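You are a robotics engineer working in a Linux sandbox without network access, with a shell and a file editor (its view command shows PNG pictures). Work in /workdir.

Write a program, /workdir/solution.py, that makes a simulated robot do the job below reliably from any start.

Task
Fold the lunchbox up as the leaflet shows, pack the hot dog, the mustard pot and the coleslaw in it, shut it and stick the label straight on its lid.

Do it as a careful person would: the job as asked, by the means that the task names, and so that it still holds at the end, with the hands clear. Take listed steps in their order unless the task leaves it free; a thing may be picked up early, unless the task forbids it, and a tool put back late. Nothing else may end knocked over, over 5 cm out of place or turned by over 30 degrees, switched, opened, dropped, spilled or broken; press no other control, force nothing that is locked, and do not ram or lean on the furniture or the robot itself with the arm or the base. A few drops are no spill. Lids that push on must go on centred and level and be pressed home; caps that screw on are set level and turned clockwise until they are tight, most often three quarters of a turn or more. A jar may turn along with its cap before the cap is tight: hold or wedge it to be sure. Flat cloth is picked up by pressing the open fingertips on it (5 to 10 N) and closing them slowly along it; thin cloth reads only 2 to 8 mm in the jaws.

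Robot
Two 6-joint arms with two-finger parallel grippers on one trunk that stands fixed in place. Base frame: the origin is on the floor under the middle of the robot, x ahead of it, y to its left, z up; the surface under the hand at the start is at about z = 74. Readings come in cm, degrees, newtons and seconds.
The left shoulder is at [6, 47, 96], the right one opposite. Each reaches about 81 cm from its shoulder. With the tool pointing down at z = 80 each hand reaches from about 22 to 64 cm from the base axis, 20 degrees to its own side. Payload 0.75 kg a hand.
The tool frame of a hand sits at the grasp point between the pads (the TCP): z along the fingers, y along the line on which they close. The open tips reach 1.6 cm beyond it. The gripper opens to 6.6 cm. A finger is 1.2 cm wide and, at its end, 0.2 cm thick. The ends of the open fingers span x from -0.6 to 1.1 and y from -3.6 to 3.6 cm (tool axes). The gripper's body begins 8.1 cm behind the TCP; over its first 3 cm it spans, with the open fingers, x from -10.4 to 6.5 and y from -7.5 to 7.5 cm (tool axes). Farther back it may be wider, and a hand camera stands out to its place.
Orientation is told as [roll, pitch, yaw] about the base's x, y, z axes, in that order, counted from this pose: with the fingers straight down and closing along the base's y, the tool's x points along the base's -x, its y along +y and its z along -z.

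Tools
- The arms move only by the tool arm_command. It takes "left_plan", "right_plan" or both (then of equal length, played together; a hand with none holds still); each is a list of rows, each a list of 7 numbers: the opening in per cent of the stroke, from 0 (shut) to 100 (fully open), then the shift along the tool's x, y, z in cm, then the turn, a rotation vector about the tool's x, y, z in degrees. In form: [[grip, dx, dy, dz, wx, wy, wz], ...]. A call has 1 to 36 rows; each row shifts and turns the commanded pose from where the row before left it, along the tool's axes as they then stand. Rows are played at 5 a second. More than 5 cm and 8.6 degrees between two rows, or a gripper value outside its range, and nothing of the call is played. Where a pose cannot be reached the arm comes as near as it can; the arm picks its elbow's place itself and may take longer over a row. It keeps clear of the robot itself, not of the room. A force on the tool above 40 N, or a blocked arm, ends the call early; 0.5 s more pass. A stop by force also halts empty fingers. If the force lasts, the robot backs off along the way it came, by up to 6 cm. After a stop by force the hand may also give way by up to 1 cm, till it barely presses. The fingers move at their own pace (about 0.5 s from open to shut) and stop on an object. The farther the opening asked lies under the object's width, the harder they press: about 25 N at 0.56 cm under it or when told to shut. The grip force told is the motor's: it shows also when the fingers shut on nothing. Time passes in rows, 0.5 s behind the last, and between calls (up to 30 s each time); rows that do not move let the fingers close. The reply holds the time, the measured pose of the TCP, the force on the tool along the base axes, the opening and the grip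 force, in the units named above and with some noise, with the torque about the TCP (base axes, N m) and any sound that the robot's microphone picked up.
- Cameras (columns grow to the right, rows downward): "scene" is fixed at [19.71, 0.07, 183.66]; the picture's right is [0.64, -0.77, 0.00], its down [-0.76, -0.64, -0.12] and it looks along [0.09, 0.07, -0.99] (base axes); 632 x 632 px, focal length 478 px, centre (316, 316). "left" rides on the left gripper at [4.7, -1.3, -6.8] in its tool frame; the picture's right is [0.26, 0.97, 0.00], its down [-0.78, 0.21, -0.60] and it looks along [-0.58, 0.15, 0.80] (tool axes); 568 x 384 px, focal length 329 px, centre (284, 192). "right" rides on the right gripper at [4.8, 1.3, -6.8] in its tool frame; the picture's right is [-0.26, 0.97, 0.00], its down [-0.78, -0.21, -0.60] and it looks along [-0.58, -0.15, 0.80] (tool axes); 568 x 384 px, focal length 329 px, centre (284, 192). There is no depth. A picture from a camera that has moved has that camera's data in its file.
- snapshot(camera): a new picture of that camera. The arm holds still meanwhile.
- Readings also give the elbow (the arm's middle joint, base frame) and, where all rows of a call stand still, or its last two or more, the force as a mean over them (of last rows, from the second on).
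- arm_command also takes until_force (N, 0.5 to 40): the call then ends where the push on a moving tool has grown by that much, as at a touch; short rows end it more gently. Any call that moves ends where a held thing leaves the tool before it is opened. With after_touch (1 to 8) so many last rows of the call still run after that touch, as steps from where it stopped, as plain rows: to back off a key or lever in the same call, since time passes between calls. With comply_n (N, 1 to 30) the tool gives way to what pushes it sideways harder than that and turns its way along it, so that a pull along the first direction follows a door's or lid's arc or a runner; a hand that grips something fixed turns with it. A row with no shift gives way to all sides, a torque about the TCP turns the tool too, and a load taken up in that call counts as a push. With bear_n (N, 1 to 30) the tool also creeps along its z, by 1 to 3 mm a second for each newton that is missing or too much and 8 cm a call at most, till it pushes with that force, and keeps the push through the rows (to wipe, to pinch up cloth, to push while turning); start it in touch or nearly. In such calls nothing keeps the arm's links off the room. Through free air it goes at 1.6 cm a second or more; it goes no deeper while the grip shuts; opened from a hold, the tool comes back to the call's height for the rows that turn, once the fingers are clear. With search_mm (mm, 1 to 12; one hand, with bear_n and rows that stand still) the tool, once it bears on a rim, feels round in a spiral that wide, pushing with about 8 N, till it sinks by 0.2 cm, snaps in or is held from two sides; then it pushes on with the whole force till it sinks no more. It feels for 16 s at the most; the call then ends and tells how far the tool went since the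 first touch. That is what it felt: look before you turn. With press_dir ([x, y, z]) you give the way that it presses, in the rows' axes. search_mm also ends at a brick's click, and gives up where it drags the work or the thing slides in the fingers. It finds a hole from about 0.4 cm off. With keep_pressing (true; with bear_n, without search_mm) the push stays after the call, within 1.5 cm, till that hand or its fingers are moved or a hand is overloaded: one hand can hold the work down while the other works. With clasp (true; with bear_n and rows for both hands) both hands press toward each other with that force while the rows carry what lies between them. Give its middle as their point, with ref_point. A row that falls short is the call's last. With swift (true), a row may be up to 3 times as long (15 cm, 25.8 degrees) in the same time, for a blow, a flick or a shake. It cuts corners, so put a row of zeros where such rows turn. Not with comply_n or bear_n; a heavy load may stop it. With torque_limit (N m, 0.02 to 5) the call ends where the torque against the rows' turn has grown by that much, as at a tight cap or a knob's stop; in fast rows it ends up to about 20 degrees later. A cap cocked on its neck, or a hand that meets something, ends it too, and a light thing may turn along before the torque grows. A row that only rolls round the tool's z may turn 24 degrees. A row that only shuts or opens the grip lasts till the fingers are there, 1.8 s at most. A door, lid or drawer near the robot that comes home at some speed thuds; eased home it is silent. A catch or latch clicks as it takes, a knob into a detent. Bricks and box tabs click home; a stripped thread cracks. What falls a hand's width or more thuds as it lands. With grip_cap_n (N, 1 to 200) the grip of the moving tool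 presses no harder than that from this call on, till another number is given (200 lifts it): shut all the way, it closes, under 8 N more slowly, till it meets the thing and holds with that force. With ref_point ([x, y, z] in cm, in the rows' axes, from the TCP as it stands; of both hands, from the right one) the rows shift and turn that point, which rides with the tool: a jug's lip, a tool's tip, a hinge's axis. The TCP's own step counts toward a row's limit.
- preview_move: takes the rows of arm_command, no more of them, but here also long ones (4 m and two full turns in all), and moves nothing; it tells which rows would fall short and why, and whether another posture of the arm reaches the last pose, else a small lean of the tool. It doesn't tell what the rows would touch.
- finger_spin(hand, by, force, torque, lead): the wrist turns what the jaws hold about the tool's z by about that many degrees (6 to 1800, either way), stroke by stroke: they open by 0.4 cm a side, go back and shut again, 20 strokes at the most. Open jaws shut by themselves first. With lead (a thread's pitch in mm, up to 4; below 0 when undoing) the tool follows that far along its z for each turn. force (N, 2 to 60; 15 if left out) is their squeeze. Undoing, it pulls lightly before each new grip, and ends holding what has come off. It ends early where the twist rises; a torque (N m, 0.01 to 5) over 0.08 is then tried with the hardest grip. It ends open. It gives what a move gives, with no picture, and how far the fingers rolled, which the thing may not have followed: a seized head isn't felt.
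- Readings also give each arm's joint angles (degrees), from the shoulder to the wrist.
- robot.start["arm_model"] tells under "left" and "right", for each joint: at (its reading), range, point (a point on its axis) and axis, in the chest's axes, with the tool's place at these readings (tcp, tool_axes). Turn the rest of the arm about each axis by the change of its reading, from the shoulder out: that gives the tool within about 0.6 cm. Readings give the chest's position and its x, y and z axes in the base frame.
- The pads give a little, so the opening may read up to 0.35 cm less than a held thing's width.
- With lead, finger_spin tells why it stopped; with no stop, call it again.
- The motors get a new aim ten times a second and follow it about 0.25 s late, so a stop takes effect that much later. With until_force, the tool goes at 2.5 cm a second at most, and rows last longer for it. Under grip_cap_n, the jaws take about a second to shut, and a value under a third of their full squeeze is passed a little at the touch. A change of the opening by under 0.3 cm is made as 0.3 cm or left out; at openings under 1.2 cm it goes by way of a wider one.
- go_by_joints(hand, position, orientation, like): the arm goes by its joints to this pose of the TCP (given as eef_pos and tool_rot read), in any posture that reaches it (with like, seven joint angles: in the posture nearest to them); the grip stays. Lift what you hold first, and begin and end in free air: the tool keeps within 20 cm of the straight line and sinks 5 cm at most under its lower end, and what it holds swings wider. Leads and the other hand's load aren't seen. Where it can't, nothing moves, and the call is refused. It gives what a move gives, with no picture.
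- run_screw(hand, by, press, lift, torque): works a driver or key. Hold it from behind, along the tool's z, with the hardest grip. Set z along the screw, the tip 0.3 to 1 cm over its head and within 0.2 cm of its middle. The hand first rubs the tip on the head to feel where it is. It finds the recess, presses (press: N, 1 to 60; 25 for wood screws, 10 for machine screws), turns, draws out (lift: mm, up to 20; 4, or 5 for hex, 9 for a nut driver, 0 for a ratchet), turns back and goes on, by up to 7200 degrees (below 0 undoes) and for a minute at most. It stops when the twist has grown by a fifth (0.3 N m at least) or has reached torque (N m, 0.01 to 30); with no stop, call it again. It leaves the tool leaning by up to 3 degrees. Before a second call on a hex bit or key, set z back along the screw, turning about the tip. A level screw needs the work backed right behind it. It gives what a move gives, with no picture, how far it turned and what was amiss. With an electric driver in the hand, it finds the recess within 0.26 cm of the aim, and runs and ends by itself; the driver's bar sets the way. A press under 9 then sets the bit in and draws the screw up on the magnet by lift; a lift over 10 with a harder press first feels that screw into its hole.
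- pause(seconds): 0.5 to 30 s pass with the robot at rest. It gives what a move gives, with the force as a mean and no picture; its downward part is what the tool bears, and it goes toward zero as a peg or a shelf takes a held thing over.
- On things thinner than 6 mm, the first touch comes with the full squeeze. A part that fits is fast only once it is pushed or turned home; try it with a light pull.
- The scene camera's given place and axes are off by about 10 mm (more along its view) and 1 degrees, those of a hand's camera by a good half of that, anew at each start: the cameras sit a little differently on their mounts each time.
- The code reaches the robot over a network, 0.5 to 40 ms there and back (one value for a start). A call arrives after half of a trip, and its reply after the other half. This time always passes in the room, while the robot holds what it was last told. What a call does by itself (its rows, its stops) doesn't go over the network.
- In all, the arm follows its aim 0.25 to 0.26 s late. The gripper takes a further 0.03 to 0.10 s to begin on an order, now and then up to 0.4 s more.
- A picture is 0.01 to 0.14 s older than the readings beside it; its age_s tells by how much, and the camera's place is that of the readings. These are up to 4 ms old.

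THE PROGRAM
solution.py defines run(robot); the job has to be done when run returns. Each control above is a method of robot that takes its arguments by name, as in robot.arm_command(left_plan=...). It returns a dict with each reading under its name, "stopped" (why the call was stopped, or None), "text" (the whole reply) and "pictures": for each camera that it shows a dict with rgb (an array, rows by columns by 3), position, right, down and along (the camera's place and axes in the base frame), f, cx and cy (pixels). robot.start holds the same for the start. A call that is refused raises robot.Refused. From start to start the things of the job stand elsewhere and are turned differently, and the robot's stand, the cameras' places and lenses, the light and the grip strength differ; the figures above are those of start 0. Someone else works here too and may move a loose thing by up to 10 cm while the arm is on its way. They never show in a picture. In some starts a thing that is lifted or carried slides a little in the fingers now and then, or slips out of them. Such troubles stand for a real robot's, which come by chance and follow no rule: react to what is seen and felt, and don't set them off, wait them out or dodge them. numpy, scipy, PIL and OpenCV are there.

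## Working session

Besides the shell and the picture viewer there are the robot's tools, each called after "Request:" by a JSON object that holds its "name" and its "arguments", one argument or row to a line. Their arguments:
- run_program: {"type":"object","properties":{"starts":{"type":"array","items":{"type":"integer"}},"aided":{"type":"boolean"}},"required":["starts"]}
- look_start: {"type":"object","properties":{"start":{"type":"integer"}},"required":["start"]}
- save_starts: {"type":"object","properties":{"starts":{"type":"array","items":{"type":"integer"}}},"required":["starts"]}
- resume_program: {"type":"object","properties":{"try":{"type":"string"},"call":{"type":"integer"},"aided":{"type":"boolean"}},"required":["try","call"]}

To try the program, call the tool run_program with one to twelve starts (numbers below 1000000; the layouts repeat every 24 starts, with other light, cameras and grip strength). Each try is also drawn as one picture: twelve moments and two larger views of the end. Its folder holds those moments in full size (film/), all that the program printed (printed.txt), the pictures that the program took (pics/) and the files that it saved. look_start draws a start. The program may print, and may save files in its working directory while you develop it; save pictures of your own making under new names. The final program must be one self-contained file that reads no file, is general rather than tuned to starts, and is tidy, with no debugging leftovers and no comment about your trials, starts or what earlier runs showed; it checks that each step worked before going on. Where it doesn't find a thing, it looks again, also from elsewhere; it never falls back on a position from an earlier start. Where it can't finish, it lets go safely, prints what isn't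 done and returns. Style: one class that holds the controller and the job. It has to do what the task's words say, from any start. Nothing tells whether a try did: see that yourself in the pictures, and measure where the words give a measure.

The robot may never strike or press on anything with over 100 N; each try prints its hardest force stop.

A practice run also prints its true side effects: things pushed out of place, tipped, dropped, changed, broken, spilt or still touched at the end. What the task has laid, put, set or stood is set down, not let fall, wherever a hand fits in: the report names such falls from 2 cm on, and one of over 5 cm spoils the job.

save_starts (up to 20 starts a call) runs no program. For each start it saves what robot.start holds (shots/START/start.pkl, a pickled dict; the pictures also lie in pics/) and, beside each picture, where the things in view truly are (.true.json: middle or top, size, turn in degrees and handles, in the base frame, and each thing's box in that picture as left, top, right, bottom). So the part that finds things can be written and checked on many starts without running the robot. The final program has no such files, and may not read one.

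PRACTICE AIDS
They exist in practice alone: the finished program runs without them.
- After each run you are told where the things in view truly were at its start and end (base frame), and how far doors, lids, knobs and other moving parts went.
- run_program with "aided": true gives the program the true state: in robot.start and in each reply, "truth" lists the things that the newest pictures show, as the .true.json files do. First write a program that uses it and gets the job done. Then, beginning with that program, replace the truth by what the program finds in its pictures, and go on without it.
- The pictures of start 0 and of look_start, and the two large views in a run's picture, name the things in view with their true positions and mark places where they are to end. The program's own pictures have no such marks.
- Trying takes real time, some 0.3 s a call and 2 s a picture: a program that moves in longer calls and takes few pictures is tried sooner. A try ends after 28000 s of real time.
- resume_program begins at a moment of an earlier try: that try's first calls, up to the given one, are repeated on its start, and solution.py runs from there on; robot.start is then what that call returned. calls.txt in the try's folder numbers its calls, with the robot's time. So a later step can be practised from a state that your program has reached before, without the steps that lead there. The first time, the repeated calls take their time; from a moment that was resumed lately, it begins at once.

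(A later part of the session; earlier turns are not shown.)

```bash
cd /workdir; cat src/p2.py src/p3.py
```

```text
    # ---- Pictures

    def look(self, name):
        """Take a picture, with its camera placed, the hands masked and the colours balanced on the table."""
        picture = self.call('snapshot', camera=name)['pictures'][name]
        axes = Rotation.from_matrix(np.stack([picture[key] for key in ('right', 'down', 'along')], 1)).as_matrix()
        view = SimpleNamespace(name=name, rgb=np.asarray(picture['rgb']), camera=SimpleNamespace(
            position=np.array(picture['position'], float), R=axes, focal=picture['f'],
            centre=np.array([picture['cx'], picture['cy']]) - .5))
        if name in HANDS:
            view.joints, view.told = self.joints(name), view.camera
            view.camera = self.hand_camera(view, self.offset[name], self.mount[name])
        elif self.scene_camera:
            view.camera = self.scene_camera
        view.open = np.ones(view.rgb.shape[:2], np.float32)
        for hand in HANDS:
            for part in np.split(hand_points(hand, self.measured(hand)), HAND_SHAPE[hand][2])[:2 if hand == name else None]:
                part = part[(part - view.camera.position) @ view.camera.R[:, 2] > 1]
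                if len(part) > 2:
                    cv2.fillConvexPoly(view.open, cv2.convexHull(project(view.camera, part).astype(np.int32)), 0)
        self.develop(view)
        return view

    @staticmethod
    def hand_camera(view, offset, mount):
        """Where a hand's camera truly was, given the errors of the joints and of its mount."""
        told_tcp, told_axes = forward(view.name, view.joints)
        tcp, axes = forward(view.name, view.joints + offset)
        return SimpleNamespace(position=tcp + axes @ ((view.told.position - told_tcp) @ told_axes + mount[:3]),
                               R=axes @ rot_vector(mount[3:6]) @ told_axes.T @ view.told.R,
                               focal=view.told.focal * (1 + mount[6] / 100), centre=view.told.centre)

    @staticmethod
    def develop(view):
        """Add balanced colours, and a map that is 1 on card, -1 on the table and 0 on anything dark."""
        camera, colours = view.camera, blur(view.rgb.astype(np.float32), .7)
        pixels = np.dstack(np.meshgrid(np.arange(colours.shape[1]), np.arange(colours.shape[0])))
        rays = np.dstack([(pixels - camera.centre) / camera.focal, np.ones(colours.shape[:2])]) @ camera.R.T
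        ground = camera.position + rays * (TABLE - camera.position[2]) / np.minimum(rays[..., 2:], -1e-3)
        view.bench = (ground[..., 0] > 8) & (ground[..., 0] < 64) & (abs(ground[..., 1] - 3) < 50)
        table = colours[view.bench][::7] if view.bench.mean() > .03 else colours.reshape(-1, 3)[::7]
        white = np.median(table[table.sum(1) >= .93 * np.percentile(table.sum(1), 97)], axis=0)
        view.colours = colours / np.maximum(white, 60).astype(np.float32)
        view.light = view.colours.mean(2) + .015
        view.warm = (view.colours[..., 0] - view.colours[..., 2]) / (3 * view.light)
        card = ramp(view.warm - .05 * ramp(view.light, .5, .3), .05, .08)
        view.card = (card - (1 - card) * ramp(view.light, .45, .6)) * view.open

    def viewpoint(self, hand, target, R, height):
        """The open hand with these axes, at this height, looking at the target as nearly as it can."""
        gaze, camera = R @ GAZE[hand], R @ (CAMERA[hand] - TIP)
        point = target - gaze * (target[2] - TABLE - height - camera[2]) / gaze[2] - camera
        point[0] = np.clip(point[0], 24, 54)
        for share in np.linspace(0, 1, 21):
            pose = pose_at(point + ([34, 24 * SIDE[hand], point[2]] - point) * share, R, STROKE)
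            if self.room(hand, pose, []) > 0 and self.solve(hand, pose)[2] > 40:
                break
        return pose

    def lookout(self, hand, target, azimuth, tilt, height):
        """The handiest pose from which the camera looks at the target in the given direction."""
        blocks = self.surroundings() + self.card_blocks()
        neighbour = cKDTree(hand_points(OTHER[hand], self.goal[OTHER[hand]]))
        straighten = Rotation.align_vectors([UP, [0, 1, 0]], [GAZE[hand], [0, 1, 0]], [100, 1])[0].as_matrix()

        def merit(pose):
            room = self.room(hand, pose, blocks)
            if room < -50:
                return -1e6
            room = min(room, neighbour.query(hand_points(hand, pose))[0].min() - 2)
            miss = norm(np.cross(target - pose.p, pose.R @ GAZE[hand]))
            effort = abs(self.solve(hand, pose) - self.wanted[hand]).max() + .3 * abs(self.solve(hand, pose)[5])
            return 100 * min(room, 3) - 15 * miss - effort

        return max((self.viewpoint(hand, target, aim(azimuth, tilt, spin) @ straighten, height + extra)
                    for spin in (0, -45, 45, -90, 90, -135, 135) for extra in (0, 7)),
                   key=lambda pose: merit(pose) - 6 * pose.p[2])

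    @staticmethod
    def rate(view, layers, probes, places):
        """For each place of a thing, the weighted sum of the picture's layers at the thing's probes."""
        points, layer, weights = probes
        camera, height, width = view.camera, *layers.shape[1:]
        scores = np.zeros(len(places))
        for yaw in np.unique(places[:, 2]):
            chosen = places[:, 2] == yaw
            origins = (np.c_[places[chosen, :2], np.full(chosen.sum(), TABLE)] - camera.position) @ camera.R
            x, y, z = (origins.T[:, :, None].astype(np.float32)
                       + (points @ rot_z(yaw).T @ camera.R).T[:, None].astype(np.float32))
            zoom = np.float32(camera.focal) / np.maximum(z, .01)
            columns = np.rint(x * zoom + np.float32(camera.centre[0])).astype(np.int32)
            rows = np.rint(y * zoom + np.float32(camera.centre[1])).astype(np.int32)
            inside = (columns >= 0) & (columns < width) & (rows >= 0) & (rows < height)
            scores[chosen] = (layers.take(((layer * height + rows) * width + columns) * inside) * inside) @ weights
        return scores

    def best_place(self, clues, place, reach, step, turn=0, turn_step=1):
        """Search a grid of places. A clue is a view with its layers and probes."""
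        shifts, turns = (size * np.arange(-round(span / size), round(span / size) + 1)
                         for span, size in ((reach, step), (turn, turn_step)))
        places = lattice(shifts, shifts, turns) + place
        scores = sum(self.rate(*clue, places) for clue in clues) - 1e-6 * norm(places - place)
        return places[scores.argmax()], scores.max()

    @staticmethod
    def scale(view, point):
        """Pixels per cm at the point."""
        return view.camera.focal / max(norm(point - view.camera.position), 15)

    # ---- Calibration on the flat blank

    def spot_blank(self, view, guess, reach, turn):
        """The place of the flat blank as it appears in one picture, and how much of it shows (cm2)."""
        points = np.vstack([marks.face for marks in MARKS.values()] + [(OUTLINE + 1.2 * OUTWARD)[::3]])
        weights = np.concatenate([np.full(len(marks.face), marks.area) for marks in MARKS.values()])
        weights = np.r_[weights, np.full(len(points) - len(weights), -3.0)]
        layers = blur(view.card * view.bench, .5 * self.scale(view, to_world(guess, ZERO)))[None]
        place, _ = self.best_place([(view, layers, (points[::2], 0, weights[::2]))], guess, reach, 2, turn, 6)
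        return self.best_place([(view, layers, (points, 0, weights))], place, 2, .5, 6, 1.5)

    @staticmethod
    def outline_seen(place, camera):
        """The blank's outline as a camera sees it: the lower edge on the near side, else the upper."""
        points, outward = to_world(place, OUTLINE), OUTWARD @ rot_z(place[2]).T
        points[:, 2] += .3 * (((camera.position - points) * outward).sum(1) < 0)
        return points, outward

    def outline_matches(self, view, camera, place, reach):
        """Find the step from card to table within some pixels of each point of the outline."""
        points, outward = self.outline_seen(place, camera)
        pixels = project(camera, points)
        normals = (project(camera, points + .1 * np.cross(UP, outward)) - pixels)[:, ::-1] * [1, -1]
        side = np.sign((normals * (project(camera, points + .1 * outward) - pixels)).sum(1))
        normals *= (side / (norm(normals) + 1e-9))[:, None]
        steps = np.arange(-reach - 5, reach + 5.1, .5)
        warm, light = (sample(image, pixels[:, None] + normals[:, None] * steps[:, None])
                       for image in (view.warm, view.light))
        drop = (warm[:, :-8] - warm[:, 8:])[:, 6:-6]
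        clean = ((minimum_filter1d(light, 21, axis=1)[:, 10:-10] > .24) & (light[:, :-20] > .38)
                 & (light[:, 20:] > .85 * light[:, :-20]))
        score = (drop + (warm[:, :-4] - warm[:, 4:])[:, 8:-8]) * clean
        index, peak = np.arange(len(points)), np.clip(score.argmax(1), 1, score.shape[1] - 2)
        good = (drop[index, peak] > .045) & clean[index, peak - 1] & clean[index, peak + 1]
        before, top, after = (score[index, peak + k] for k in (-1, 0, 1))
        found = steps[10 + peak] + .5 * np.clip(.5 * (before - after) / np.minimum(before - 2 * top + after, -1e-6),
                                                -1, 1)
        return index[good], (pixels + normals * found[:, None])[good], normals[good]

    def trace_blank(self, view, reach):
        """Match the outline in a view. The view keeps the matches and the camera that fits them."""
        def camera(change):
            turn = rot_vector(change[3:])
            return SimpleNamespace(position=middle + turn @ (view.camera.position - middle) + change[:3],
                                   R=turn @ view.camera.R, focal=view.camera.focal, centre=view.camera.centre)

        def misfit(change):
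            return np.r_[((project(camera(change), points) - pixels) * normals).sum(1), .18 * noise * change]

        view.place, _ = self.spot_blank(view, self.box, reach, 6)
        middle, change = to_world(view.place, ZERO), np.zeros(6)
        scale = self.scale(view, middle)
        for span, noise in ((round(1.8 * scale), .4 * scale), (round(scale), .2 * scale), (5, 1), (3, .5)):
            index, pixels, normals = self.outline_matches(view, camera(change), view.place, span)
            if len(index) < 30:
                return False
            points = self.outline_seen(view.place, view.camera)[0][index]
            fit = least_squares(misfit, change, loss='cauchy', f_scale=noise)
            change = fit.x
        good = abs(fit.fun[:-6]) < 1
        view.matches, view.fitted = (index[good], pixels[good], normals[good]), camera(change)
        return good.sum() >= 50 and good.mean() > .65

    def fit_arms(self, views):
        """Find the errors of joints and camera mounts, and the blank's place, that agree with all views."""
        spread = np.tile([.7, .5, .6, 2.5, 1.5, 2.5, .5, .5, .5, .5, .5, .3, .4], 2)
        outlines = [to_local(self.box, self.outline_seen(self.box, view.camera)[0][view.matches[0]]) for view in views]

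        def misfit(values):
            parts = [values[:26] / spread]
            for view, outline in zip(views, outlines):
                own = values[13 * HANDS.index(view.name):]
                pixels = project(self.hand_camera(view, own[:6], own[6:13]), to_world(self.box + values[26:], outline))
                parts.append(.4 * ((pixels - view.matches[1]) * view.matches[2]).sum(1))
            return np.concatenate(parts)

        fit = least_squares(misfit, np.zeros(29))
        if np.std(fit.fun[26:]) > 1:
            raise RuntimeError('the pictures of the blank do not agree')
        self.box = self.box + fit.x[26:]
        for hand, own in zip(HANDS, fit.x[:26].reshape(2, 13)):
            self.offset[hand], self.mount[hand] = own[:6], own[6:]

    def calibrate(self):
        """Use the flat blank as a target to learn where the hands and the cameras truly are."""
        for hand in HANDS:
            self.anchor(hand, self.parked(hand))
        self.box, shown = self.spot_blank(self.look('scene'), np.array([32.0, 8, 0]), 30, 60)
        if shown < 500:
            for hand in HANDS:
                self.travel({hand: self.lookout(hand, np.array([38, 8, TABLE]), -70 * SIDE[hand], 30, 28)})
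                self.box, shown = max((self.box, shown), self.spot_blank(self.look(hand), np.array([32.0, 8, 0]), 30, 60),
                                      key=lambda found: found[1])
        views = []
        for hand in ('right', 'left'):
            side = SIDE[hand]
            for azimuth, tilt, roll, height in ((60, 5, 0, 24), (50, 30, -85, 17), (100, 15, -25, 13),
                                                (75, -8, 20, 13), (100, 30, 95, 17), (45, 15, 60, 22)):
                self.travel({hand: self.viewpoint(hand, self.spot(9, 3 * side), aim(-side * azimuth, tilt, -side * roll),
                                                  height)})
                view = self.look(hand)
                if self.trace_blank(view, 8):
                    views.append(view)
            self.travel({hand: self.parked(hand)})
            if sum(view.name == hand for view in views) < 4:
                raise RuntimeError(f'the {hand} camera did not find the blank')
        self.fit_arms(views)
        view = self.look('scene')
        if self.trace_blank(view, 8):
            view.fitted.position = to_world(self.box, to_local(view.place, view.fitted.position))
            view.fitted.R = rot_z(self.box[2] - view.place[2]) @ view.fitted.R
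            self.scene_camera = view.fitted
        self.done.add('calibrated')

    # ---- Seeing the box

    @staticmethod
    def edge_maps(view):
        """Edges on and around card in eight directions, and where the picture is not hidden by the robot."""
        known = 1 - grow(cv2.morphologyEx(1 - abs(view.card), cv2.MORPH_OPEN, np.ones((5, 5), np.uint8)), 3)
        near = known * grow(ramp(view.card, 0, 1), 3)
        slopes = [np.gradient(blur(image, .7)) for image in (np.log(view.light + .06), 2.5 * view.warm)]
        across = [np.sqrt(sum((dx * np.float32(cos(22.5 * k)) + dy * np.float32(sin(22.5 * k))) ** 2
                              for dy, dx in slopes)) for k in range(8)]
        strength = [np.maximum(across[(k + 4) % 8] - 1.5 * across[k] - .006, 0) for k in range(8)]
        return [edge / (edge + .03) * near for edge in strength], known

    def box_layers(self, view, width):
        """The edge maps, widened to so many cm and negative where there is no edge, and the card map."""
        if not hasattr(view, 'edges'):
            view.edges, view.known = self.edge_maps(view)
        scale = self.scale(view, self.spot(0, 0, 4))
        pixels = width * scale
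        return np.array([blur(grow(edge, .5 * pixels), .7 * pixels) - .25 * view.known for edge in view.edges]
                        + [blur(np.minimum(view.card, view.bench), max(pixels, .5 * scale))])

    @staticmethod
    def box_model(angles):
        """Points on the folded box with their weighted edge directions, then with their face normals."""
        frames = panel_frames(angles)
        rims, alongs, faces, normals = [], [], [], []
        for name, (R, shift) in frames.items():
            marks = MARKS[name]
            rims.append(marks.rim @ R.T + shift)
            alongs.append(marks.along @ R.T * np.where(marks.crease, .8 * ramp(abs(angles[name]), 5, 45), 1)[:, None])
            faces.append(marks.face @ R.T + shift)
            normals.append(np.tile(R[:, 2] * marks.area, (len(marks.face), 1)))
        return frames, np.vstack(rims + faces), np.vstack(alongs), np.vstack(normals)

    def box_probes(self, view, model):
        """Those points of the model that the camera can see, each with its layer and weight."""
        frames, points, alongs, normals = model
        eye = to_local(self.box, view.camera.position)
        seen = np.ones(len(points), bool)
        for name, (R, shift) in frames.items():
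            local, lens = (points - shift) @ R, (eye - shift) @ R
            behind = np.flatnonzero((local[:, 2] * lens[2] < 0) & (abs(local[:, 2]) > .2))
            hits = local[behind, :2] + (lens - local[behind])[:, :2] * local[behind, 2:] / (local[behind, 2:] - lens[2])
            seen[behind[(hits @ MARKS[name].normals.T < MARKS[name].bounds + .1).all(1)]] = False
        rays = (points - eye) / norm(points - eye)[:, None]
        rim = points[:len(alongs)]
        run = project(view.camera, to_world(self.box, rim + .1 * alongs)) - project(view.camera, to_world(self.box, rim))
        layer = np.r_[np.rint(np.arctan2(run[:, 1], run[:, 0]) * 8 / np.pi).astype(int) % 8, np.full(len(normals), 8)]
        size = norm(eye - 4 * UP) / np.maximum(norm(points - eye), 10)
        weights = np.r_[norm(np.cross(alongs, rays[:len(rim)])) * size[:len(rim)],
                        .25 * abs((normals * rays[len(rim):]).sum(1)) * size[len(rim):] ** 2]
        return points[seen], layer[seen], weights[seen] * (.5 if view.name == 'scene' else 1)

    def fit_box(self, views, hinges, reach=4, turn=20):
        """Fit the box's place, and the angles of the hinges within their ranges, to the views."""
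        def clues(angles):
            model = self.box_model(angles)
            return [(view, stack, self.box_probes(view, model)) for view, stack in zip(views, layers)]

        def merit(angles):
            return (sum(self.rate(*clue, self.box[None])[0] for clue in clues(angles))
                    - .01 * sum(abs(angles[name] - expected[name]) for name in hinges))

        expected = dict(self.angles)
        for width, angle_step, angle_reach in ((1.0, 8, 200), (.45, 4, 200), (.2, 2, 6)):
            layers = [self.box_layers(view, width) for view in views]
            self.box, _ = self.best_place(clues(self.angles), self.box, reach, width, turn, 4 * width)
            for name, (low, high) in hinges.items():
                changes = [change for change in angle_step * np.arange(-25, 26)
                           if abs(change) <= angle_reach and low <= self.angles[name] + change <= high]
                options = [self.angles] + [{**self.angles, name: self.angles[name] + change} for change in changes]
                for child, (low, high) in hinges.items():
                    if PANELS[child].parent == name and PANELS[child].axis == PANELS[name].axis:
                        options += [{**self.angles, name: self.angles[name] + change, child: self.angles[child] - change}
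                                    for change in changes if low <= self.angles[child] - change <= high]
                self.angles = max(options, key=merit)
            reach, turn = 1.5 * width, 6 * width
        final = clues(self.angles)
        self.box, _ = self.best_place(final, self.box, .24, .08, 1.2, .3)
        scores = np.zeros(2)
        for view, stack, (points, layer, weights) in final:
            weights = weights * (layer < 8)
            scores += (self.rate(view, stack, (points, layer, weights), self.box[None])[0],
                       self.rate(view, view.known[None], (points, 0, weights), self.box[None])[0])
        return scores[0] / (scores[1] + 10)

    def expect(self, name, angle, low, high):
        """Note where a hinge should come to rest, and in what range the next survey is to seek it."""
        self.angles[name], self.unsure[name] = angle, (low, high)

    def doubt(self, *names, by=25):
        for name in names:
            self.unsure.setdefault(name, (self.angles[name] - by, self.angles[name] + by))

    def survey(self, *hands, target=(3, 0, 5)):
        """Look at the box with these hands, or all that are free, and update its place and angles."""
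        hands = hands or [hand for hand in HANDS if not self.holds(hand)]
        for azimuth, tilt, height, reach in ((55, 36, 26, 5), (80, 25, 29, 14)):
            self.travel({hand: self.lookout(hand, self.spot(*target), self.box[2] - azimuth * SIDE[hand], tilt, height)
                         for hand in hands})
            views = [self.look(name) for name in (*hands, 'scene')]
            before = self.box, self.angles
            if self.fit_box(views, self.unsure, reach, 4 * reach) > .25:
                self.unsure = {}
                return views
            self.box, self.angles = before
        raise RuntimeError('the box does not look as it should')

    # ---- Seeing the food and the label

    @staticmethod
    def tint(view, name):
        """How well each pixel has the colour that marks a thing."""
        red, green, blue = np.moveaxis(view.colours, 2, 0) / (3 * view.light)
        if name == 'coleslaw':
            found = ramp(np.minimum(red, blue) - green, .01, .04) * ramp(view.light, .15, .25)
        elif name == 'mustard pot':
            found = ramp(2 * green - red - blue, .04, .08) * ramp(view.light, .4, .55)
        elif name == 'hot dog':
            found = ramp(red - np.maximum(green, blue), .18, .28) * ramp(view.light, .15, .25)
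        else:
            found = ramp(view.light, .55, .75) * ramp(view.warm, .1, .06)
        return found * view.open

    def food_clue(self, view, name, foot, width):
        """The sausage or a pot's top against its surroundings."""
        length, _, height = FOOD[name]
        if name == 'hot dog':
            points = lattice(np.arange(-9.5, 9.6, .5), np.arange(-1.6, 1.7, .4), (height - .7,))
            beyond = np.hypot(np.maximum(abs(points[:, 0]) - 7.2, 0), points[:, 1]) - 1.0
        else:
            points = lattice(*[np.arange(-3.6, 3.7, .4)] * 2, (height - .3,))
            beyond = norm(points[:, :2]) - (length / 2 - .3)
        points, inside = points[beyond < 1] + foot * UP, beyond[beyond < 1] < 0
        layers = blur(self.tint(view, name), width * self.scale(view, self.spot(0, 20)))[None]
        weights = np.where(inside, 1 / inside.sum(), -1 / (~inside).sum()) * (.4 if view.name == 'scene' else 1)
        return view, layers, (points, 0, weights)

    def find_food(self, views, name, guess, reach, turn=90, foot=0.0):
        """The place of a piece of food near the guess, or None."""
        turn = turn * (name == 'hot dog')
        place, _ = self.best_place([self.food_clue(view, name, foot, .5) for view in views], guess, reach, 1, turn, 9)
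        clues = [self.food_clue(view, name, foot, .12) for view in views]
        for step in (.3, .08):
            place, _ = self.best_place(clues, place, 4 * step, step, min(turn, 25 * step), 6 * step)
        shown = max(self.rate(*clue, place[None])[0] / clue[2][2].clip(0).sum() for clue in clues)
        return place if shown > .3 else None

    def seek_food(self, *names):
        """Find food anywhere on the table, looking from more places until all of it is seen."""
        views = []
        for target in ((40, 40), (34, 22), (52, 25), (36, 5)):
            self.travel({'left': self.lookout('left', np.array([*target, TABLE]), -20, 15, 27)})
            views += [self.look('left'), self.look('scene')]
            found = {name: self.find_food(views[-2:], name, np.array([*target, 0.0]), 24) for name in names}
            self.food.update({name: place for name, place in found.items() if place is not None})
            names = [name for name, place in found.items() if place is None]
            if not names:
                return
        raise RuntimeError(f'the {names[0]} is not to be seen')

    def label_clue(self, view, height, width):
        """The label's red head and white body against their surroundings."""
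        spacing = max(.38, 1.5 * width)
        points = lattice(*(spacing * (np.arange(-count, count) + .5) for count in (int(7 / spacing), int(5 / spacing))),
                         (height,))
        inside = (abs(points[:, :2]) < [5.7, 3.8]).all(1)
        head = inside & (points[:, 0] > 3.45)
        layers = np.array([blur(self.tint(view, name), width * self.scale(view, self.spot(0, -20, height)))
                           for name in ('hot dog', 'paper')])
        weights = np.r_[np.where(head, 2, -1), np.where(inside, 1 * ~head, -1)] / inside.sum()
        return view, layers, (np.r_[points, points], np.repeat([0, 1], len(points)), weights)

    def find_label(self, views, guess, reach, turn, height=LABEL_HEIGHT):
        """The place of the flat label near the guess, with its yaw toward the red head, or None."""
        place, _ = self.best_place([self.label_clue(view, height, .7) for view in views], guess, reach, 1, turn, 8)
        clues = [self.label_clue(view, height, .15) for view in views]
        for step in (.3, .08):
            place, _ = self.best_place(clues, place, 4 * step, step, 20 * step, 5 * step)
        return place if max(self.rate(*clue, place[None])[0] for clue in clues) > .5 else None

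    def seek_label(self):
        for target in ((36, -30), (30, -20), (48, -30), (36, -44)):
            self.travel({'right': self.lookout('right', np.array([*target, TABLE]), 20, 15, 29)})
            place = self.find_label([self.look('right')], np.array([*target, 0.0]), 22, 72)
            if place is not None:
                self.label = place
                return
        raise RuntimeError('the label is not to be seen')
```

```bash
cd /workdir; cat src/p4.py
```

```text
    # ---- Poses at the box

    def spot(self, x, y, z=0.0):
        return to_world(self.box, [x, y, z])

    def toward(self, x, y, z=0.0):
        return rot_z(self.box[2]) @ [x, y, z]

    def facing(self, azimuth, tilt, roll=0):
        return aim(self.box[2] + azimuth, tilt, roll)

    def inward(self, hand, x, y, z, tilt=0, turn=0, roll=90, lean=0, gap=0.0, place=None):
        """A hand that points at the box from its own side; y counts outward to that side."""
        place, side = self.box if place is None else place, SIDE[hand]
        R = rot_z(place[2]) @ rot_y(lean) @ aim(-side * (90 + turn), tilt, -side * roll)
        return pose_at(to_world(place, [x, side * y, z]), R, gap)

    def pin(self, hand, pose, force):
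        """Hold the card down with the shut fingertips."""
        self.travel({hand: raised(pose, 1.5)})
        self.go(hand, pose, pressed(pose, force))

    def pinch(self, hand, what):
        if not .1 < self.grip(hand, 0) < .7:
            raise RuntimeError(f'the fingers did not get hold of the {what}')

    def feeder_edge(self):
        """How far to the left the label's feeder reaches."""
        return to_world(self.label, lattice((-3.3, 8.6), (6,), (0,)))[:, 1].max()

    # ---- Handling food

    def food_grips(self, name, tilts, leans=(0,)):
        """Open poses around a piece of food, each with its slant and its clearance."""
        others = self.surroundings(name, 'table')
        for yaw, tilt, lean in itertools.product(range(0, 360, 180 if name == 'hot dog' else 15), tilts, leans):
            R = aim(self.food[name][2] + yaw, tilt) @ rot_x(lean)
            pose = pose_at(to_world(self.food[name], (1 + .02 * abs(lean)) * UP) + R[:, 2] * [1, 1, 0], R, STROKE)
            room = min(1.5, *(self.room('left', raised(pose, z), others) for z in (0, 8)))
            if room > .3:
                yield pose, abs(tilt) + 3 * abs(lean), room

    def pick(self, name, plan):
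        """Look at the food closely, let `plan` choose the grip, take it and lift it. Gives the grip."""
        self.travel({'left': self.lookout('left', to_world(self.food[name], 3 * UP), -20, 8, 17)})
        grip = None
        for _ in range(4):
            place = self.find_food([self.look('left')], name, self.food[name], 3, 18)
            if place is None:
                self.seek_food(name)
                grip = None
            elif grip is not None and norm(place[:2] - self.food[name][:2]) < .7:
                break
            else:
                self.food[name] = place
                grip = plan()
                self.travel({'left': raised(grip, 7)})
        else:
            raise RuntimeError(f'the {name} does not stay in one place')
        self.go('left', grip, speed=8, grip_cap_n=200)
        self.go('left', shifted(grip, gap=0), dwell=6, grip_cap_n=5)
        self.carried = 'left', grip
        self.carry(name, raised(grip, 1.2))
        return grip

    def carry(self, name, *way, speed=9):
        self.go('left', *(shifted(pose, gap=0) for pose in way), speed=speed)
        if abs(self.measured('left').gap - FOOD[name][1] + .4) > 1:
            self.carried = None
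            raise RuntimeError(f'the {name} is not in the fingers')

    def set_down(self, name, pose):
        self.carry(name, raised(pose, 1), raised(pose, -.1), speed=6)
        self.go('left', pose, dwell=3)
        self.carried = None

    def transfer(self, name, place):
        """The best grip and release pose for putting food in another place, or None."""
        origin, others, options = self.food[name], self.surroundings(name, 'table'), []
        leans = (0, -10, 10, -20, 20) if name == 'hot dog' else (0,)
        for grip, slant, room in self.food_grips(name, (0, -14, 14, -26, 26), leans):
            release = pose_at(to_world(place, to_local(origin, grip.p)), rot_z(place[2] - origin[2]) @ grip.R, STROKE)
            room = min(room, *(self.room('left', raised(release, z), others) for z in (0, 8)))
            if room > .3:
                strain = max(self.strain('left', pose) for pose in (grip, release))
                options.append((room - .02 * slant - strain, grip, release))
        return max(options, key=lambda option: option[0])[1:] if options else None

    def next_transfer(self):
        """The first move toward the cheapest row of food beyond the working area, or None."""
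        def apart(first, second):
            return not (first.moved or second.moved) or block_distance(first.block, block_rim(second.block)) > 2.8

        def spots(name):
            origin = self.food[name]
            yaw = 180 * round(origin[2] / 180)
            for place in [origin, *lattice(np.arange(24, 59, 2), (46, 49), (yaw,))]:
                block, moved = food_block(name, place), place is not origin
                swept = self.clearance(block_rim(block) * [1, 1, 0] + TABLE * UP, path) < 1.5
                cost = 100 * swept + 30 * self.in_the_way(name, place) + moved * (5 + .1 * norm((place - origin)[:2]))
                if not moved or not swept and block_rim(block)[:, 0].min() > 21:
                    yield SimpleNamespace(name=name, place=place, block=block, moved=moved, cost=cost, possible=True)

        path = [block for place in np.linspace(self.box, BLANK_PLACE, 3) for block in self.card_blocks(place)]
        choices = [list(spots(name)) for name in self.food]
        for row in sorted(itertools.product(*choices), key=lambda row: sum(spot.cost for spot in row)):
            if not any(spot.moved for spot in row):
                break
            if all(spot.possible for spot in row) and all(itertools.starmap(apart, itertools.combinations(row, 2))):
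                for spot in row:
                    if spot.moved and all(apart(spot, now) for now, *_ in choices if now.name != spot.name):
                        spot.possible = self.transfer(spot.name, spot.place)
                        if spot.possible:
                            return spot.name, spot.place
        return None

    @staticmethod
    def in_the_way(name, place):
        return block_rim(food_block(name, place))[:, 1].min() < 40.5

    def put_aside(self, name, place):
        def plan():
            choice[:] = self.transfer(name, place) or ()
            if not choice:
                raise RuntimeError(f'there is no room to put the {name} aside')
            return choice[0]

        choice = []
        grip = self.pick(name, plan)
        self.carry(name, raised(grip, 4.4), raised(choice[1], 4.4))
        self.set_down(name, choice[1])
        self.food[name] = place
        self.go('left', raised(choice[1], 6), grip_cap_n=200)

    # ---- Making room

    def lay_out(self):
        """Put the food aside and slide the blank square in front of the robot."""
        if self.label is None:
            self.seek_label()
        for _ in range(4):
            self.seek_food(*FOOD)
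            for move in itertools.islice(iter(self.next_transfer, None), 4):
                self.put_aside(*move)
            self.survey(target=(8, 0, 0))
            if not (abs(self.box - BLANK_PLACE) < [.8, 1.2, 3]).all():
                self.slide_blank()
            elif not any(self.in_the_way(*food) for food in self.food.items()):
                return self.done.add('laid out')

    def slide_blank(self):
        def stroke(hand, x, y, tilt, roll):
            R = aim(-65 * SIDE[hand], tilt, -SIDE[hand] * roll)
            return [pose_at(to_world(place, [x, SIDE[hand] * y, 0]), R) for place in places]

        def merit(hand, option):
            room = min(self.room(hand, raised(pose, z), blocks) for pose in stroke(hand, *option)[::2] for z in (0, 4))
            return min(room, 2.5) - .03 * abs(option[1] - 13) - .02 * abs(option[0]) - .02 * option[2]

        places, blocks = np.linspace(self.box, BLANK_PLACE, 7), self.surroundings('table')
        spots = (0, 12), (4, 12), (4, 15), (4, 20), (-3, 20), (4, 7), (10, 8), (16, 7)
        options = [(*spot, tilt, roll) for spot in spots for tilt in (10, 22, 34) for roll in (60, 110)]
        ways = {hand: stroke(hand, *max(options, key=partial(merit, hand))) for hand in HANDS}
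        self.travel({hand: raised(way[0], 2) for hand, way in ways.items()})
        self.move({hand: way[:1] + [pressed(pose, 3) for pose in way] for hand, way in ways.items()}, speed=5, dwell=1)
        self.box = BLANK_PLACE
        self.move({hand: [raised(way[-1], 4)] for hand, way in ways.items()})

    # ---- Front and back walls

    def pry(self, hand, hinge, azimuth, length, R, start, end, force):
        """Catch a panel's free edge with one fingertip and lift it about its hinge."""
        def at(radius, z, gap=3.8, push=0.0):
            return pose_at(self.spot(*hinge, z) - radius * inward, R, gap, finger, push * inward)

        inward = self.toward(cos(azimuth), sin(azimuth))
        finger = -np.sign(R[:, 1] @ inward)
        radius, z = length * cos(start) + .8, max(-.2, length * sin(start) - 1.5)
        self.travel({hand: at(radius, z + 3.5, STROKE)})
        self.go(hand, at(radius, z + 1, STROKE), at(radius, z, STROKE), speed=8)
        z = max(z, z + self.measured(hand).p[2] - self.goal[hand].p[2] + .15)
        arc = [at(length * cos(angle) - .2, z + length * (sin(angle) - sin(start)),
                  push=force * np.interp(angle, [20, 60], [1, .2])) for angle in np.linspace(start, end, 6)]
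        self.go(hand, *[shifted(self.goal[hand], gap=3.8)] * 3, *arc, speed=5)

    def at_wing(self, back, wing=0.0, depth=1.3, gap=0.0, floor=0.0, place=None):
        """The left hand on the left wing, which serves as a handle for the lid and the back wall."""
        place = self.box if place is None else place
        R, shift = panel_frames({'floor': floor, 'back': back, 'left wing': wing})['left wing']
        point = R @ [20 + .21 * depth, 9.2 + depth, -.25 * (gap > 0)] + shift
        return pose_at(to_world(place, point), rot_z(place[2]) @ R @ aim(-102, 90, 90), gap, -1 * (gap > 0))

    def lift_wing(self):
        """Pry the left wing off the table, far enough for a finger to get under it."""
        self.pin('right', self.inward('right', 20, 5, .25, 28, -15), 20)
        for _ in range(5):
            angle = max(self.angles['left wing'], 0)
            self.pry('left', (20, 9.2), -90, 5.35, self.facing(-90, 7, -90), angle, 45 + .8 * angle, 7)
            self.go('left', shifted(self.goal['left'], self.toward(0, 2.2, .5), STROKE), speed=8)
            self.go('left', shifted(self.goal['left'], self.toward(-7, 0, 1)), dwell=1)
            self.fit_box([self.look('left'), self.look('scene')], {'left wing': (-1, 60)}, 1, 4)
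            if self.angles['left wing'] > 15:
                return self.go('right', raised(self.goal['right'], 0), pressed(self.goal['right'], 12))
        raise RuntimeError('the wing does not come off the table')

    def take_wing(self):
        def under(y, z):
            return pose_at(to_world(self.box, R @ [21, y, z] + shift), self.at_wing(back, bend).R, 4, -1)

        back = max(0, self.angles['back'] + .55 * self.angles['lid'])
        if back < 8 and self.angles['left wing'] < 15:
            self.lift_wing()
        else:
            self.pin('right', self.inward('right', -3, 9, .25, 45, -10), 15)
        bend, low = max(self.angles['left wing'], np.interp(back, [0, 50, 90], [40, 15, 0])), -ramp(back, 2, 10)
        R, shift = panel_frames({'back': back})['lid']
        self.travel({'left': under(16.5, 4 + 5 * low)})
        self.go('left', under(15.5, low), under(13.2, low), self.at_wing(back, bend, 3.8, 4),
                self.at_wing(back, bend, gap=3), self.at_wing(back, bend, gap=1.3), self.at_wing(back, bend), speed=5)
        self.pinch('left', 'wing')
        return back

    def fold_back(self):
        """Stand the back wall up and set its crease, and break the front wall's crease."""
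        needs_setting, needs_breaking = self.angles['back'] < 68, self.angles['front'] < 12
        back = self.take_wing()
        self.unsure.update({'back': (-1, 120), 'lid': (-30, 30), 'left wing': (-30, 60), 'right wing': (-45, 30)})
        pin = self.inward('right', -3, 9, .25, 45, -10)
        self.go('right', raised(self.goal['right'], 0), raised(self.goal['right'], 1.5), raised(pin, 1.5), pin,
                pressed(pin, 15))
        self.go('left', *(self.at_wing(angle, np.interp(angle, [0, 50, 90], [40, 15, 0]))
                          for angle in np.linspace(back, 90, 10)[1:]), *map(self.at_wing, (75, 60, 50)))
        places = np.linspace(self.box, WALL_PLACE, 6)
        self.move({'left': [self.at_wing(50, place=place) for place in places],
                   'right': [pressed(self.inward('right', -3, 9, .25, 45, -10, place=place), 10) for place in places]},
                  speed=6)
        self.box = WALL_PLACE
        self.angles.update({'back': 48, 'lid': 3, 'left wing': 3})
        self.fit_box([self.look('right'), self.look('scene')], {})
        if needs_setting:
            self.set_back_crease()
        else:
            self.go('left', *(self.at_wing(angle, -3) for angle in (60, 70, 80)))
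            self.go('right', raised(self.goal['right'], 0), self.inward('right', -3, 19, 12, 45, -10))
        self.angles.update({'back': 80, 'lid': 0, 'left wing': 0})
        self.grip('right', STROKE)
        self.fit_box([self.look('right'), self.look('scene')], {})
        if needs_breaking:
            self.break_front_crease()
        self.go('left', shifted(self.at_wing(80), gap=5), shifted(self.at_wing(80, depth=9), gap=5), speed=8)
        self.doubt('left back ear', 'right back ear')
        self.survey()

    def set_back_crease(self):
        """Card keeps about six tenths of a fold, so lay the wall far over and hold it there."""
        def behind(angle, y, off):
            return self.inward('right', 6.4 + 5 * cos(angle) + off * sin(angle), y,
                               .15 + 5 * sin(angle) - off * cos(angle), 45, 25, 110)

        pin = self.goal['right']
        self.move({'left': [self.at_wing(angle, -3) for angle in range(60, 131, 10)], 'right': [pressed(pin, 16)]})
        self.go('right', raised(pin, 0), raised(pin, 1), self.inward('right', -3, 18.5, 5, 35, -10))
        self.move({'left': [self.at_wing(140, -3)],
                   'right': [behind(140, 18, 6), behind(140, 6, 3), behind(140, 6, .4)]})
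        self.move({'left': [self.at_wing(149, -3)], 'right': [pressed(behind(149, 6, .4), 10)]}, speed=3)
        self.call('pause', seconds=9)
        self.go('right', behind(149, 6, 3), behind(140, 18, 7), self.inward('right', -3, 19, 12, 45, -10))
        self.go('left', *(self.at_wing(angle, -3) for angle in range(140, 79, -10)))

    def break_front_crease(self):
        """Hold the front wall flat on the table and tip the rest of the blank up over it."""
        pin = self.inward('right', -8.5, 0, .25, 16, -45, 110)
        self.pin('right', pin, 18)
        self.expect('front', 22, -1, 60)
        self.go('left', *(self.at_wing(80, -3, floor=angle) for angle in (10, 20, 30, 40, 52)), speed=8, dwell=5)
        self.go('left', self.at_wing(80, -3, floor=28))
        self.go('right', pin, shifted(pin, [0, -3, 5]))
        self.go('left', self.at_wing(80, -3, floor=14), self.at_wing(80, -3), speed=8)

    def fold_front(self):
        """Lift the front wall with a fingertip, lay it far over and hold it there."""
        def arc(angle, force=0):
            point = self.spot(-6.4 - 5 * cos(angle) - .2 * sin(angle), -5, .15 + 5 * sin(angle) - .2 * cos(angle))
            R = self.facing(0, np.interp(angle, [75, 140], [10, 25]), -90)
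            return pose_at(point, R, 3.8, -np.sign(R[:, 1] @ self.toward(1, 0)),
                           force * self.toward(sin(angle), 0, cos(angle)))

        self.pin('right', self.inward('right', 2, 11.3, .25, 42, -10), 26)
        start = self.angles['front']
        if start < 50:
            self.pry('left', (-6.4, -5), 0, 6.3, self.facing(0, 10, -90), start, 60, 6)
        else:
            self.travel({'left': raised(arc(start - 20), 4)})
            self.go('left', arc(start - 20))
        self.expect('front', 88, 10, 130)
        for hand in HANDS:
            self.expect(f'{hand} front ear', -15, -50, 20)
        self.go('left', *(arc(angle, 4) for angle in range(75, 136, 15)), arc(149, 12), speed=5)
        self.call('pause', seconds=9)
        self.go('left', *map(arc, (130, 110, 95, 75)), raised(arc(75), 4), speed=6)
        self.go('right', raised(self.goal['right'], 0), raised(self.goal['right'], 1.5))
        self.survey()

    # ---- Holding the box by its front wall

    def holds(self, hand):
        return self.hold is not None and self.hold.hand == hand

    def handle(self, lift=0.0, gap=0.0):
        hand, place = self.hold.hand, self.hold.place
        if 'right side' in self.done:
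            return self.inward(hand, -6.4, 5.3, 5.1 + lift, 44, roll=0, gap=gap, place=place)
        return self.inward(hand, -6.4, 4, 4 + lift, 25, roll=0, gap=gap, place=place)

    def hold_box(self, hand, place):
        """Take the box by its front wall, put it in place, and let the other hand see where it stands."""
        if not self.holds(hand):
            if self.hold:
                self.shift_box(np.minimum(place, [np.inf, 12, np.inf]))
                self.release_box()
                self.survey()
            lean = 5 * cos(self.angles['front'])
            self.hold = SimpleNamespace(hand=hand, place=self.box)
            self.travel({hand: shifted(self.handle(5, 5), self.toward(-lean, 0))})
            self.go(hand, shifted(self.handle(1, 5), self.toward(-lean, 0)), self.handle(0, 5), speed=8)
            self.pinch(hand, 'front wall')
            self.angles['front'] = 90
        self.shift_box(place)
        self.survey()
        if (abs(self.box - place) > [1, 1, 3]).any():
            self.shift_box(place)
            self.survey()

    def shift_box(self, place):
        hand, lifted = self.hold.hand, self.handle(1.5)
        if (abs(self.box - place) > [.5, .5, 1.5]).any():
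            self.hold.place, self.box = self.hold.place + place - self.box, np.array(place, float)
            self.go(hand, lifted, self.handle(1.5), self.handle(), speed=6)

    def release_box(self):
        if self.hold:
            self.go(self.hold.hand, self.handle(), *[self.handle(0, 4)] * 3, self.handle(6, 4))
            self.hold = None

    # ---- Ears and side walls

    def side_place(self, hand, elbow_room):
        """Where the box has to stand for a hand to work low at its side."""
        if hand == 'left':
            return np.array([39, max(4, self.feeder_edge() + 25.5), 0])
        return np.array([38, np.clip(self.feeder_edge() + elbow_room, 10, 21), 0])

    def fold_ears(self, hand):
        def at(wall, angle):
            lean = 90 if wall == 'front' else np.interp(angle, [30, 140], [90, 78])
            lean = self.angles[wall] - 4 if angle < -30 else lean
            R, shift = panel_frames({wall: lean, f'left {wall} ear': angle})[f'left {wall} ear']
            return self.inward(hand, *(R @ [9.6 if wall == 'back' else -9.6, 14.4, -.5] + shift), 52, -10)

        self.hold_box(OTHER[hand], self.side_place(hand, 35))
        self.go(OTHER[hand], pressed(self.handle(), 15))
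        for wall in ('back', 'front'):
            ear = f'{hand} {wall} ear'
            if self.angles[ear] < 70:
                first = self.angles[ear] - 25
                self.travel({hand: shifted(at(wall, first), self.toward(0, 4 * SIDE[hand]))})
                self.expect(ear, 84, -30, 130)
                self.go(hand, at(wall, first))
                self.go(hand, *(at(wall, angle) for angle in np.linspace(first, 150, 13)), speed=6, dwell=15)
                self.go(hand, *(at(wall, angle) for angle in (120, 90, 60)), self.inward(hand, 0, 18.5, 4, 52, -10),
                        speed=10)
        self.doubt('back', 'lid', f'{hand} wing')
        self.survey()

    def at_side(self, hand, y, z, tilt, gap, finger):
        """The outer (1) or the inner (-1) fingertip at a point across the side wall."""
        pose = self.inward(hand, -1, y, z, tilt, lean=np.interp(tilt, [25, 50], [-18, 0]))
        return pose_at(pose.p, pose.R, gap, SIDE[hand] * finger)

    def raise_side(self, hand):
        """Lift the box, lower its side onto a finger, and turn the side up with that finger."""
        def arc(angle, radius):
            return self.at_side(hand, 10.32 + radius * cos(angle) + .2 * sin(angle),
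                                .15 + radius * sin(angle) - .2 * cos(angle), 50, STROKE, 1)

        self.go(OTHER[hand], self.handle(3.5), speed=6)
        self.travel({hand: self.at_side(hand, 25.5, 7, 45, STROKE, 1)})
        self.go(hand, *(self.at_side(hand, y, 1, 45, STROKE, 1) for y in (25.5, 22)), speed=8)
        self.expect(f'{hand} outer', 43, -1, 90)
        self.move({OTHER[hand]: [self.handle(), pressed(self.handle(), 20)], hand: [arc(10, 11.8)]}, speed=4)
        self.go(hand, *(arc(angle, np.interp(angle, [40, 90], [11.8, 10.5])) for angle in range(20, 91, 10)),
                speed=8, dwell=8)
        self.go(hand, arc(70, 11), arc(45, 12), arc(40, 15.5))

    def straighten_back(self, hand):
        """Push the back wall upright, so that its ear stands low enough for the side to roll over it."""
        def at(angle, y):
            return self.inward(hand, 6.9 + 5 * cos(angle), y, 5 * sin(angle), 55, 25, 110)

        self.travel({hand: at(45, 18)})
        self.go(hand, at(45, 8.3))
        self.go(hand, at(70, 8.3), at(96, 8.3), speed=5, dwell=5)
        self.go(hand, at(60, 8.3), at(60, 18))
        self.expect('back', 86, 60, 100)

    def roll_side(self, hand):
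        """Fold the side over the ears, squeeze it low down and draw its tabs into their slots."""
        def rising(angle):
            return self.at_side(hand, 10.32 + 10 * cos(angle) + .2 * sin(angle),
                                .15 + 10 * sin(angle) - .2 * cos(angle), 58, 4.6, -1)

        def over(angle):
            y = 10.32 - 3.7 * sin(angle) + .2 * cos(angle)
            tilt = min(58, np.degrees(np.arccos((10.55 - y) / 4.8)))
            return self.at_side(hand, y, WALL + 3.7 * cos(angle) + .2 * sin(angle), tilt, 4.6, -1)

        def down(angle):
            radius, tilt = np.interp(angle, [30, 90], [3, 4.2]), np.interp(angle, [0, 30, 60], [35, 28, 10])
            y = 9.62 - radius * cos(angle) - .2 * sin(angle)
            return self.at_side(hand, y, WALL - radius * sin(angle) + .2 * cos(angle), tilt,
                                (10.55 - y) / cos(tilt) - .2, -1)

        def astride(z, gap, tilt=0):
            return self.at_side(hand, 10.55, z, tilt, gap, 1)

        first = self.angles[f'{hand} outer'] - 8
        self.travel({hand: shifted(rising(first), self.toward(0, 4.5 * SIDE[hand], 2))})
        self.go(hand, rising(first))
        self.go(hand, *map(rising, np.linspace(first, 90, 6)[1:]), speed=8)
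        if self.box[1] > 12.5:
            shift = np.array([0, 12 - self.box[1], 0])
            self.box, self.hold.place = self.box + shift, self.hold.place + shift
            self.go(OTHER[hand], raised(self.goal[OTHER[hand]], .3))
            self.move({hand: [rising(90)], OTHER[hand]: [self.handle(.3), pressed(self.handle(), 20)]}, speed=5)
        for part, angle in (('outer', 90), ('top', 82), ('inner', 97)):
            self.expect(f'{hand} {part}', angle, 0, 100)
        self.clicks = 0
        self.go(hand, *map(over, range(15, 91, 15)), speed=5)
        self.go(hand, *map(down, (15, 30, 45)), astride(2.4, 3.3, 3), astride(.8, 3.3), speed=4)
        self.go(hand, shifted(astride(1, .9, 5), gap=0), speed=2, dwell=3)
        self.go(hand, pressed(shifted(astride(.5, .9), gap=0), 18), dwell=3, grip_cap_n=8)
        self.go(hand, *[shifted(astride(.6, .9), gap=3)] * 2, raised(astride(.9, .9), 8, 3), speed=8, grip_cap_n=200)

    def fold_side(self, hand):
        self.hold_box(OTHER[hand], self.side_place(hand, 41))
        if self.angles[f'{hand} outer'] < 28:
            self.raise_side(hand)
        self.go(OTHER[hand], pressed(self.handle(), 20))
        if self.angles['back'] < 85:
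            self.straighten_back(hand)
        self.roll_side(hand)
        if self.clicks >= 2:
            self.done.add(f'{hand} side')
            for name in ('front', 'back', f'{hand} front ear', f'{hand} back ear'):
                self.angles[name] = 90
            self.unsure = {}
        self.doubt('lid', f'{hand} wing')
        self.survey()
```

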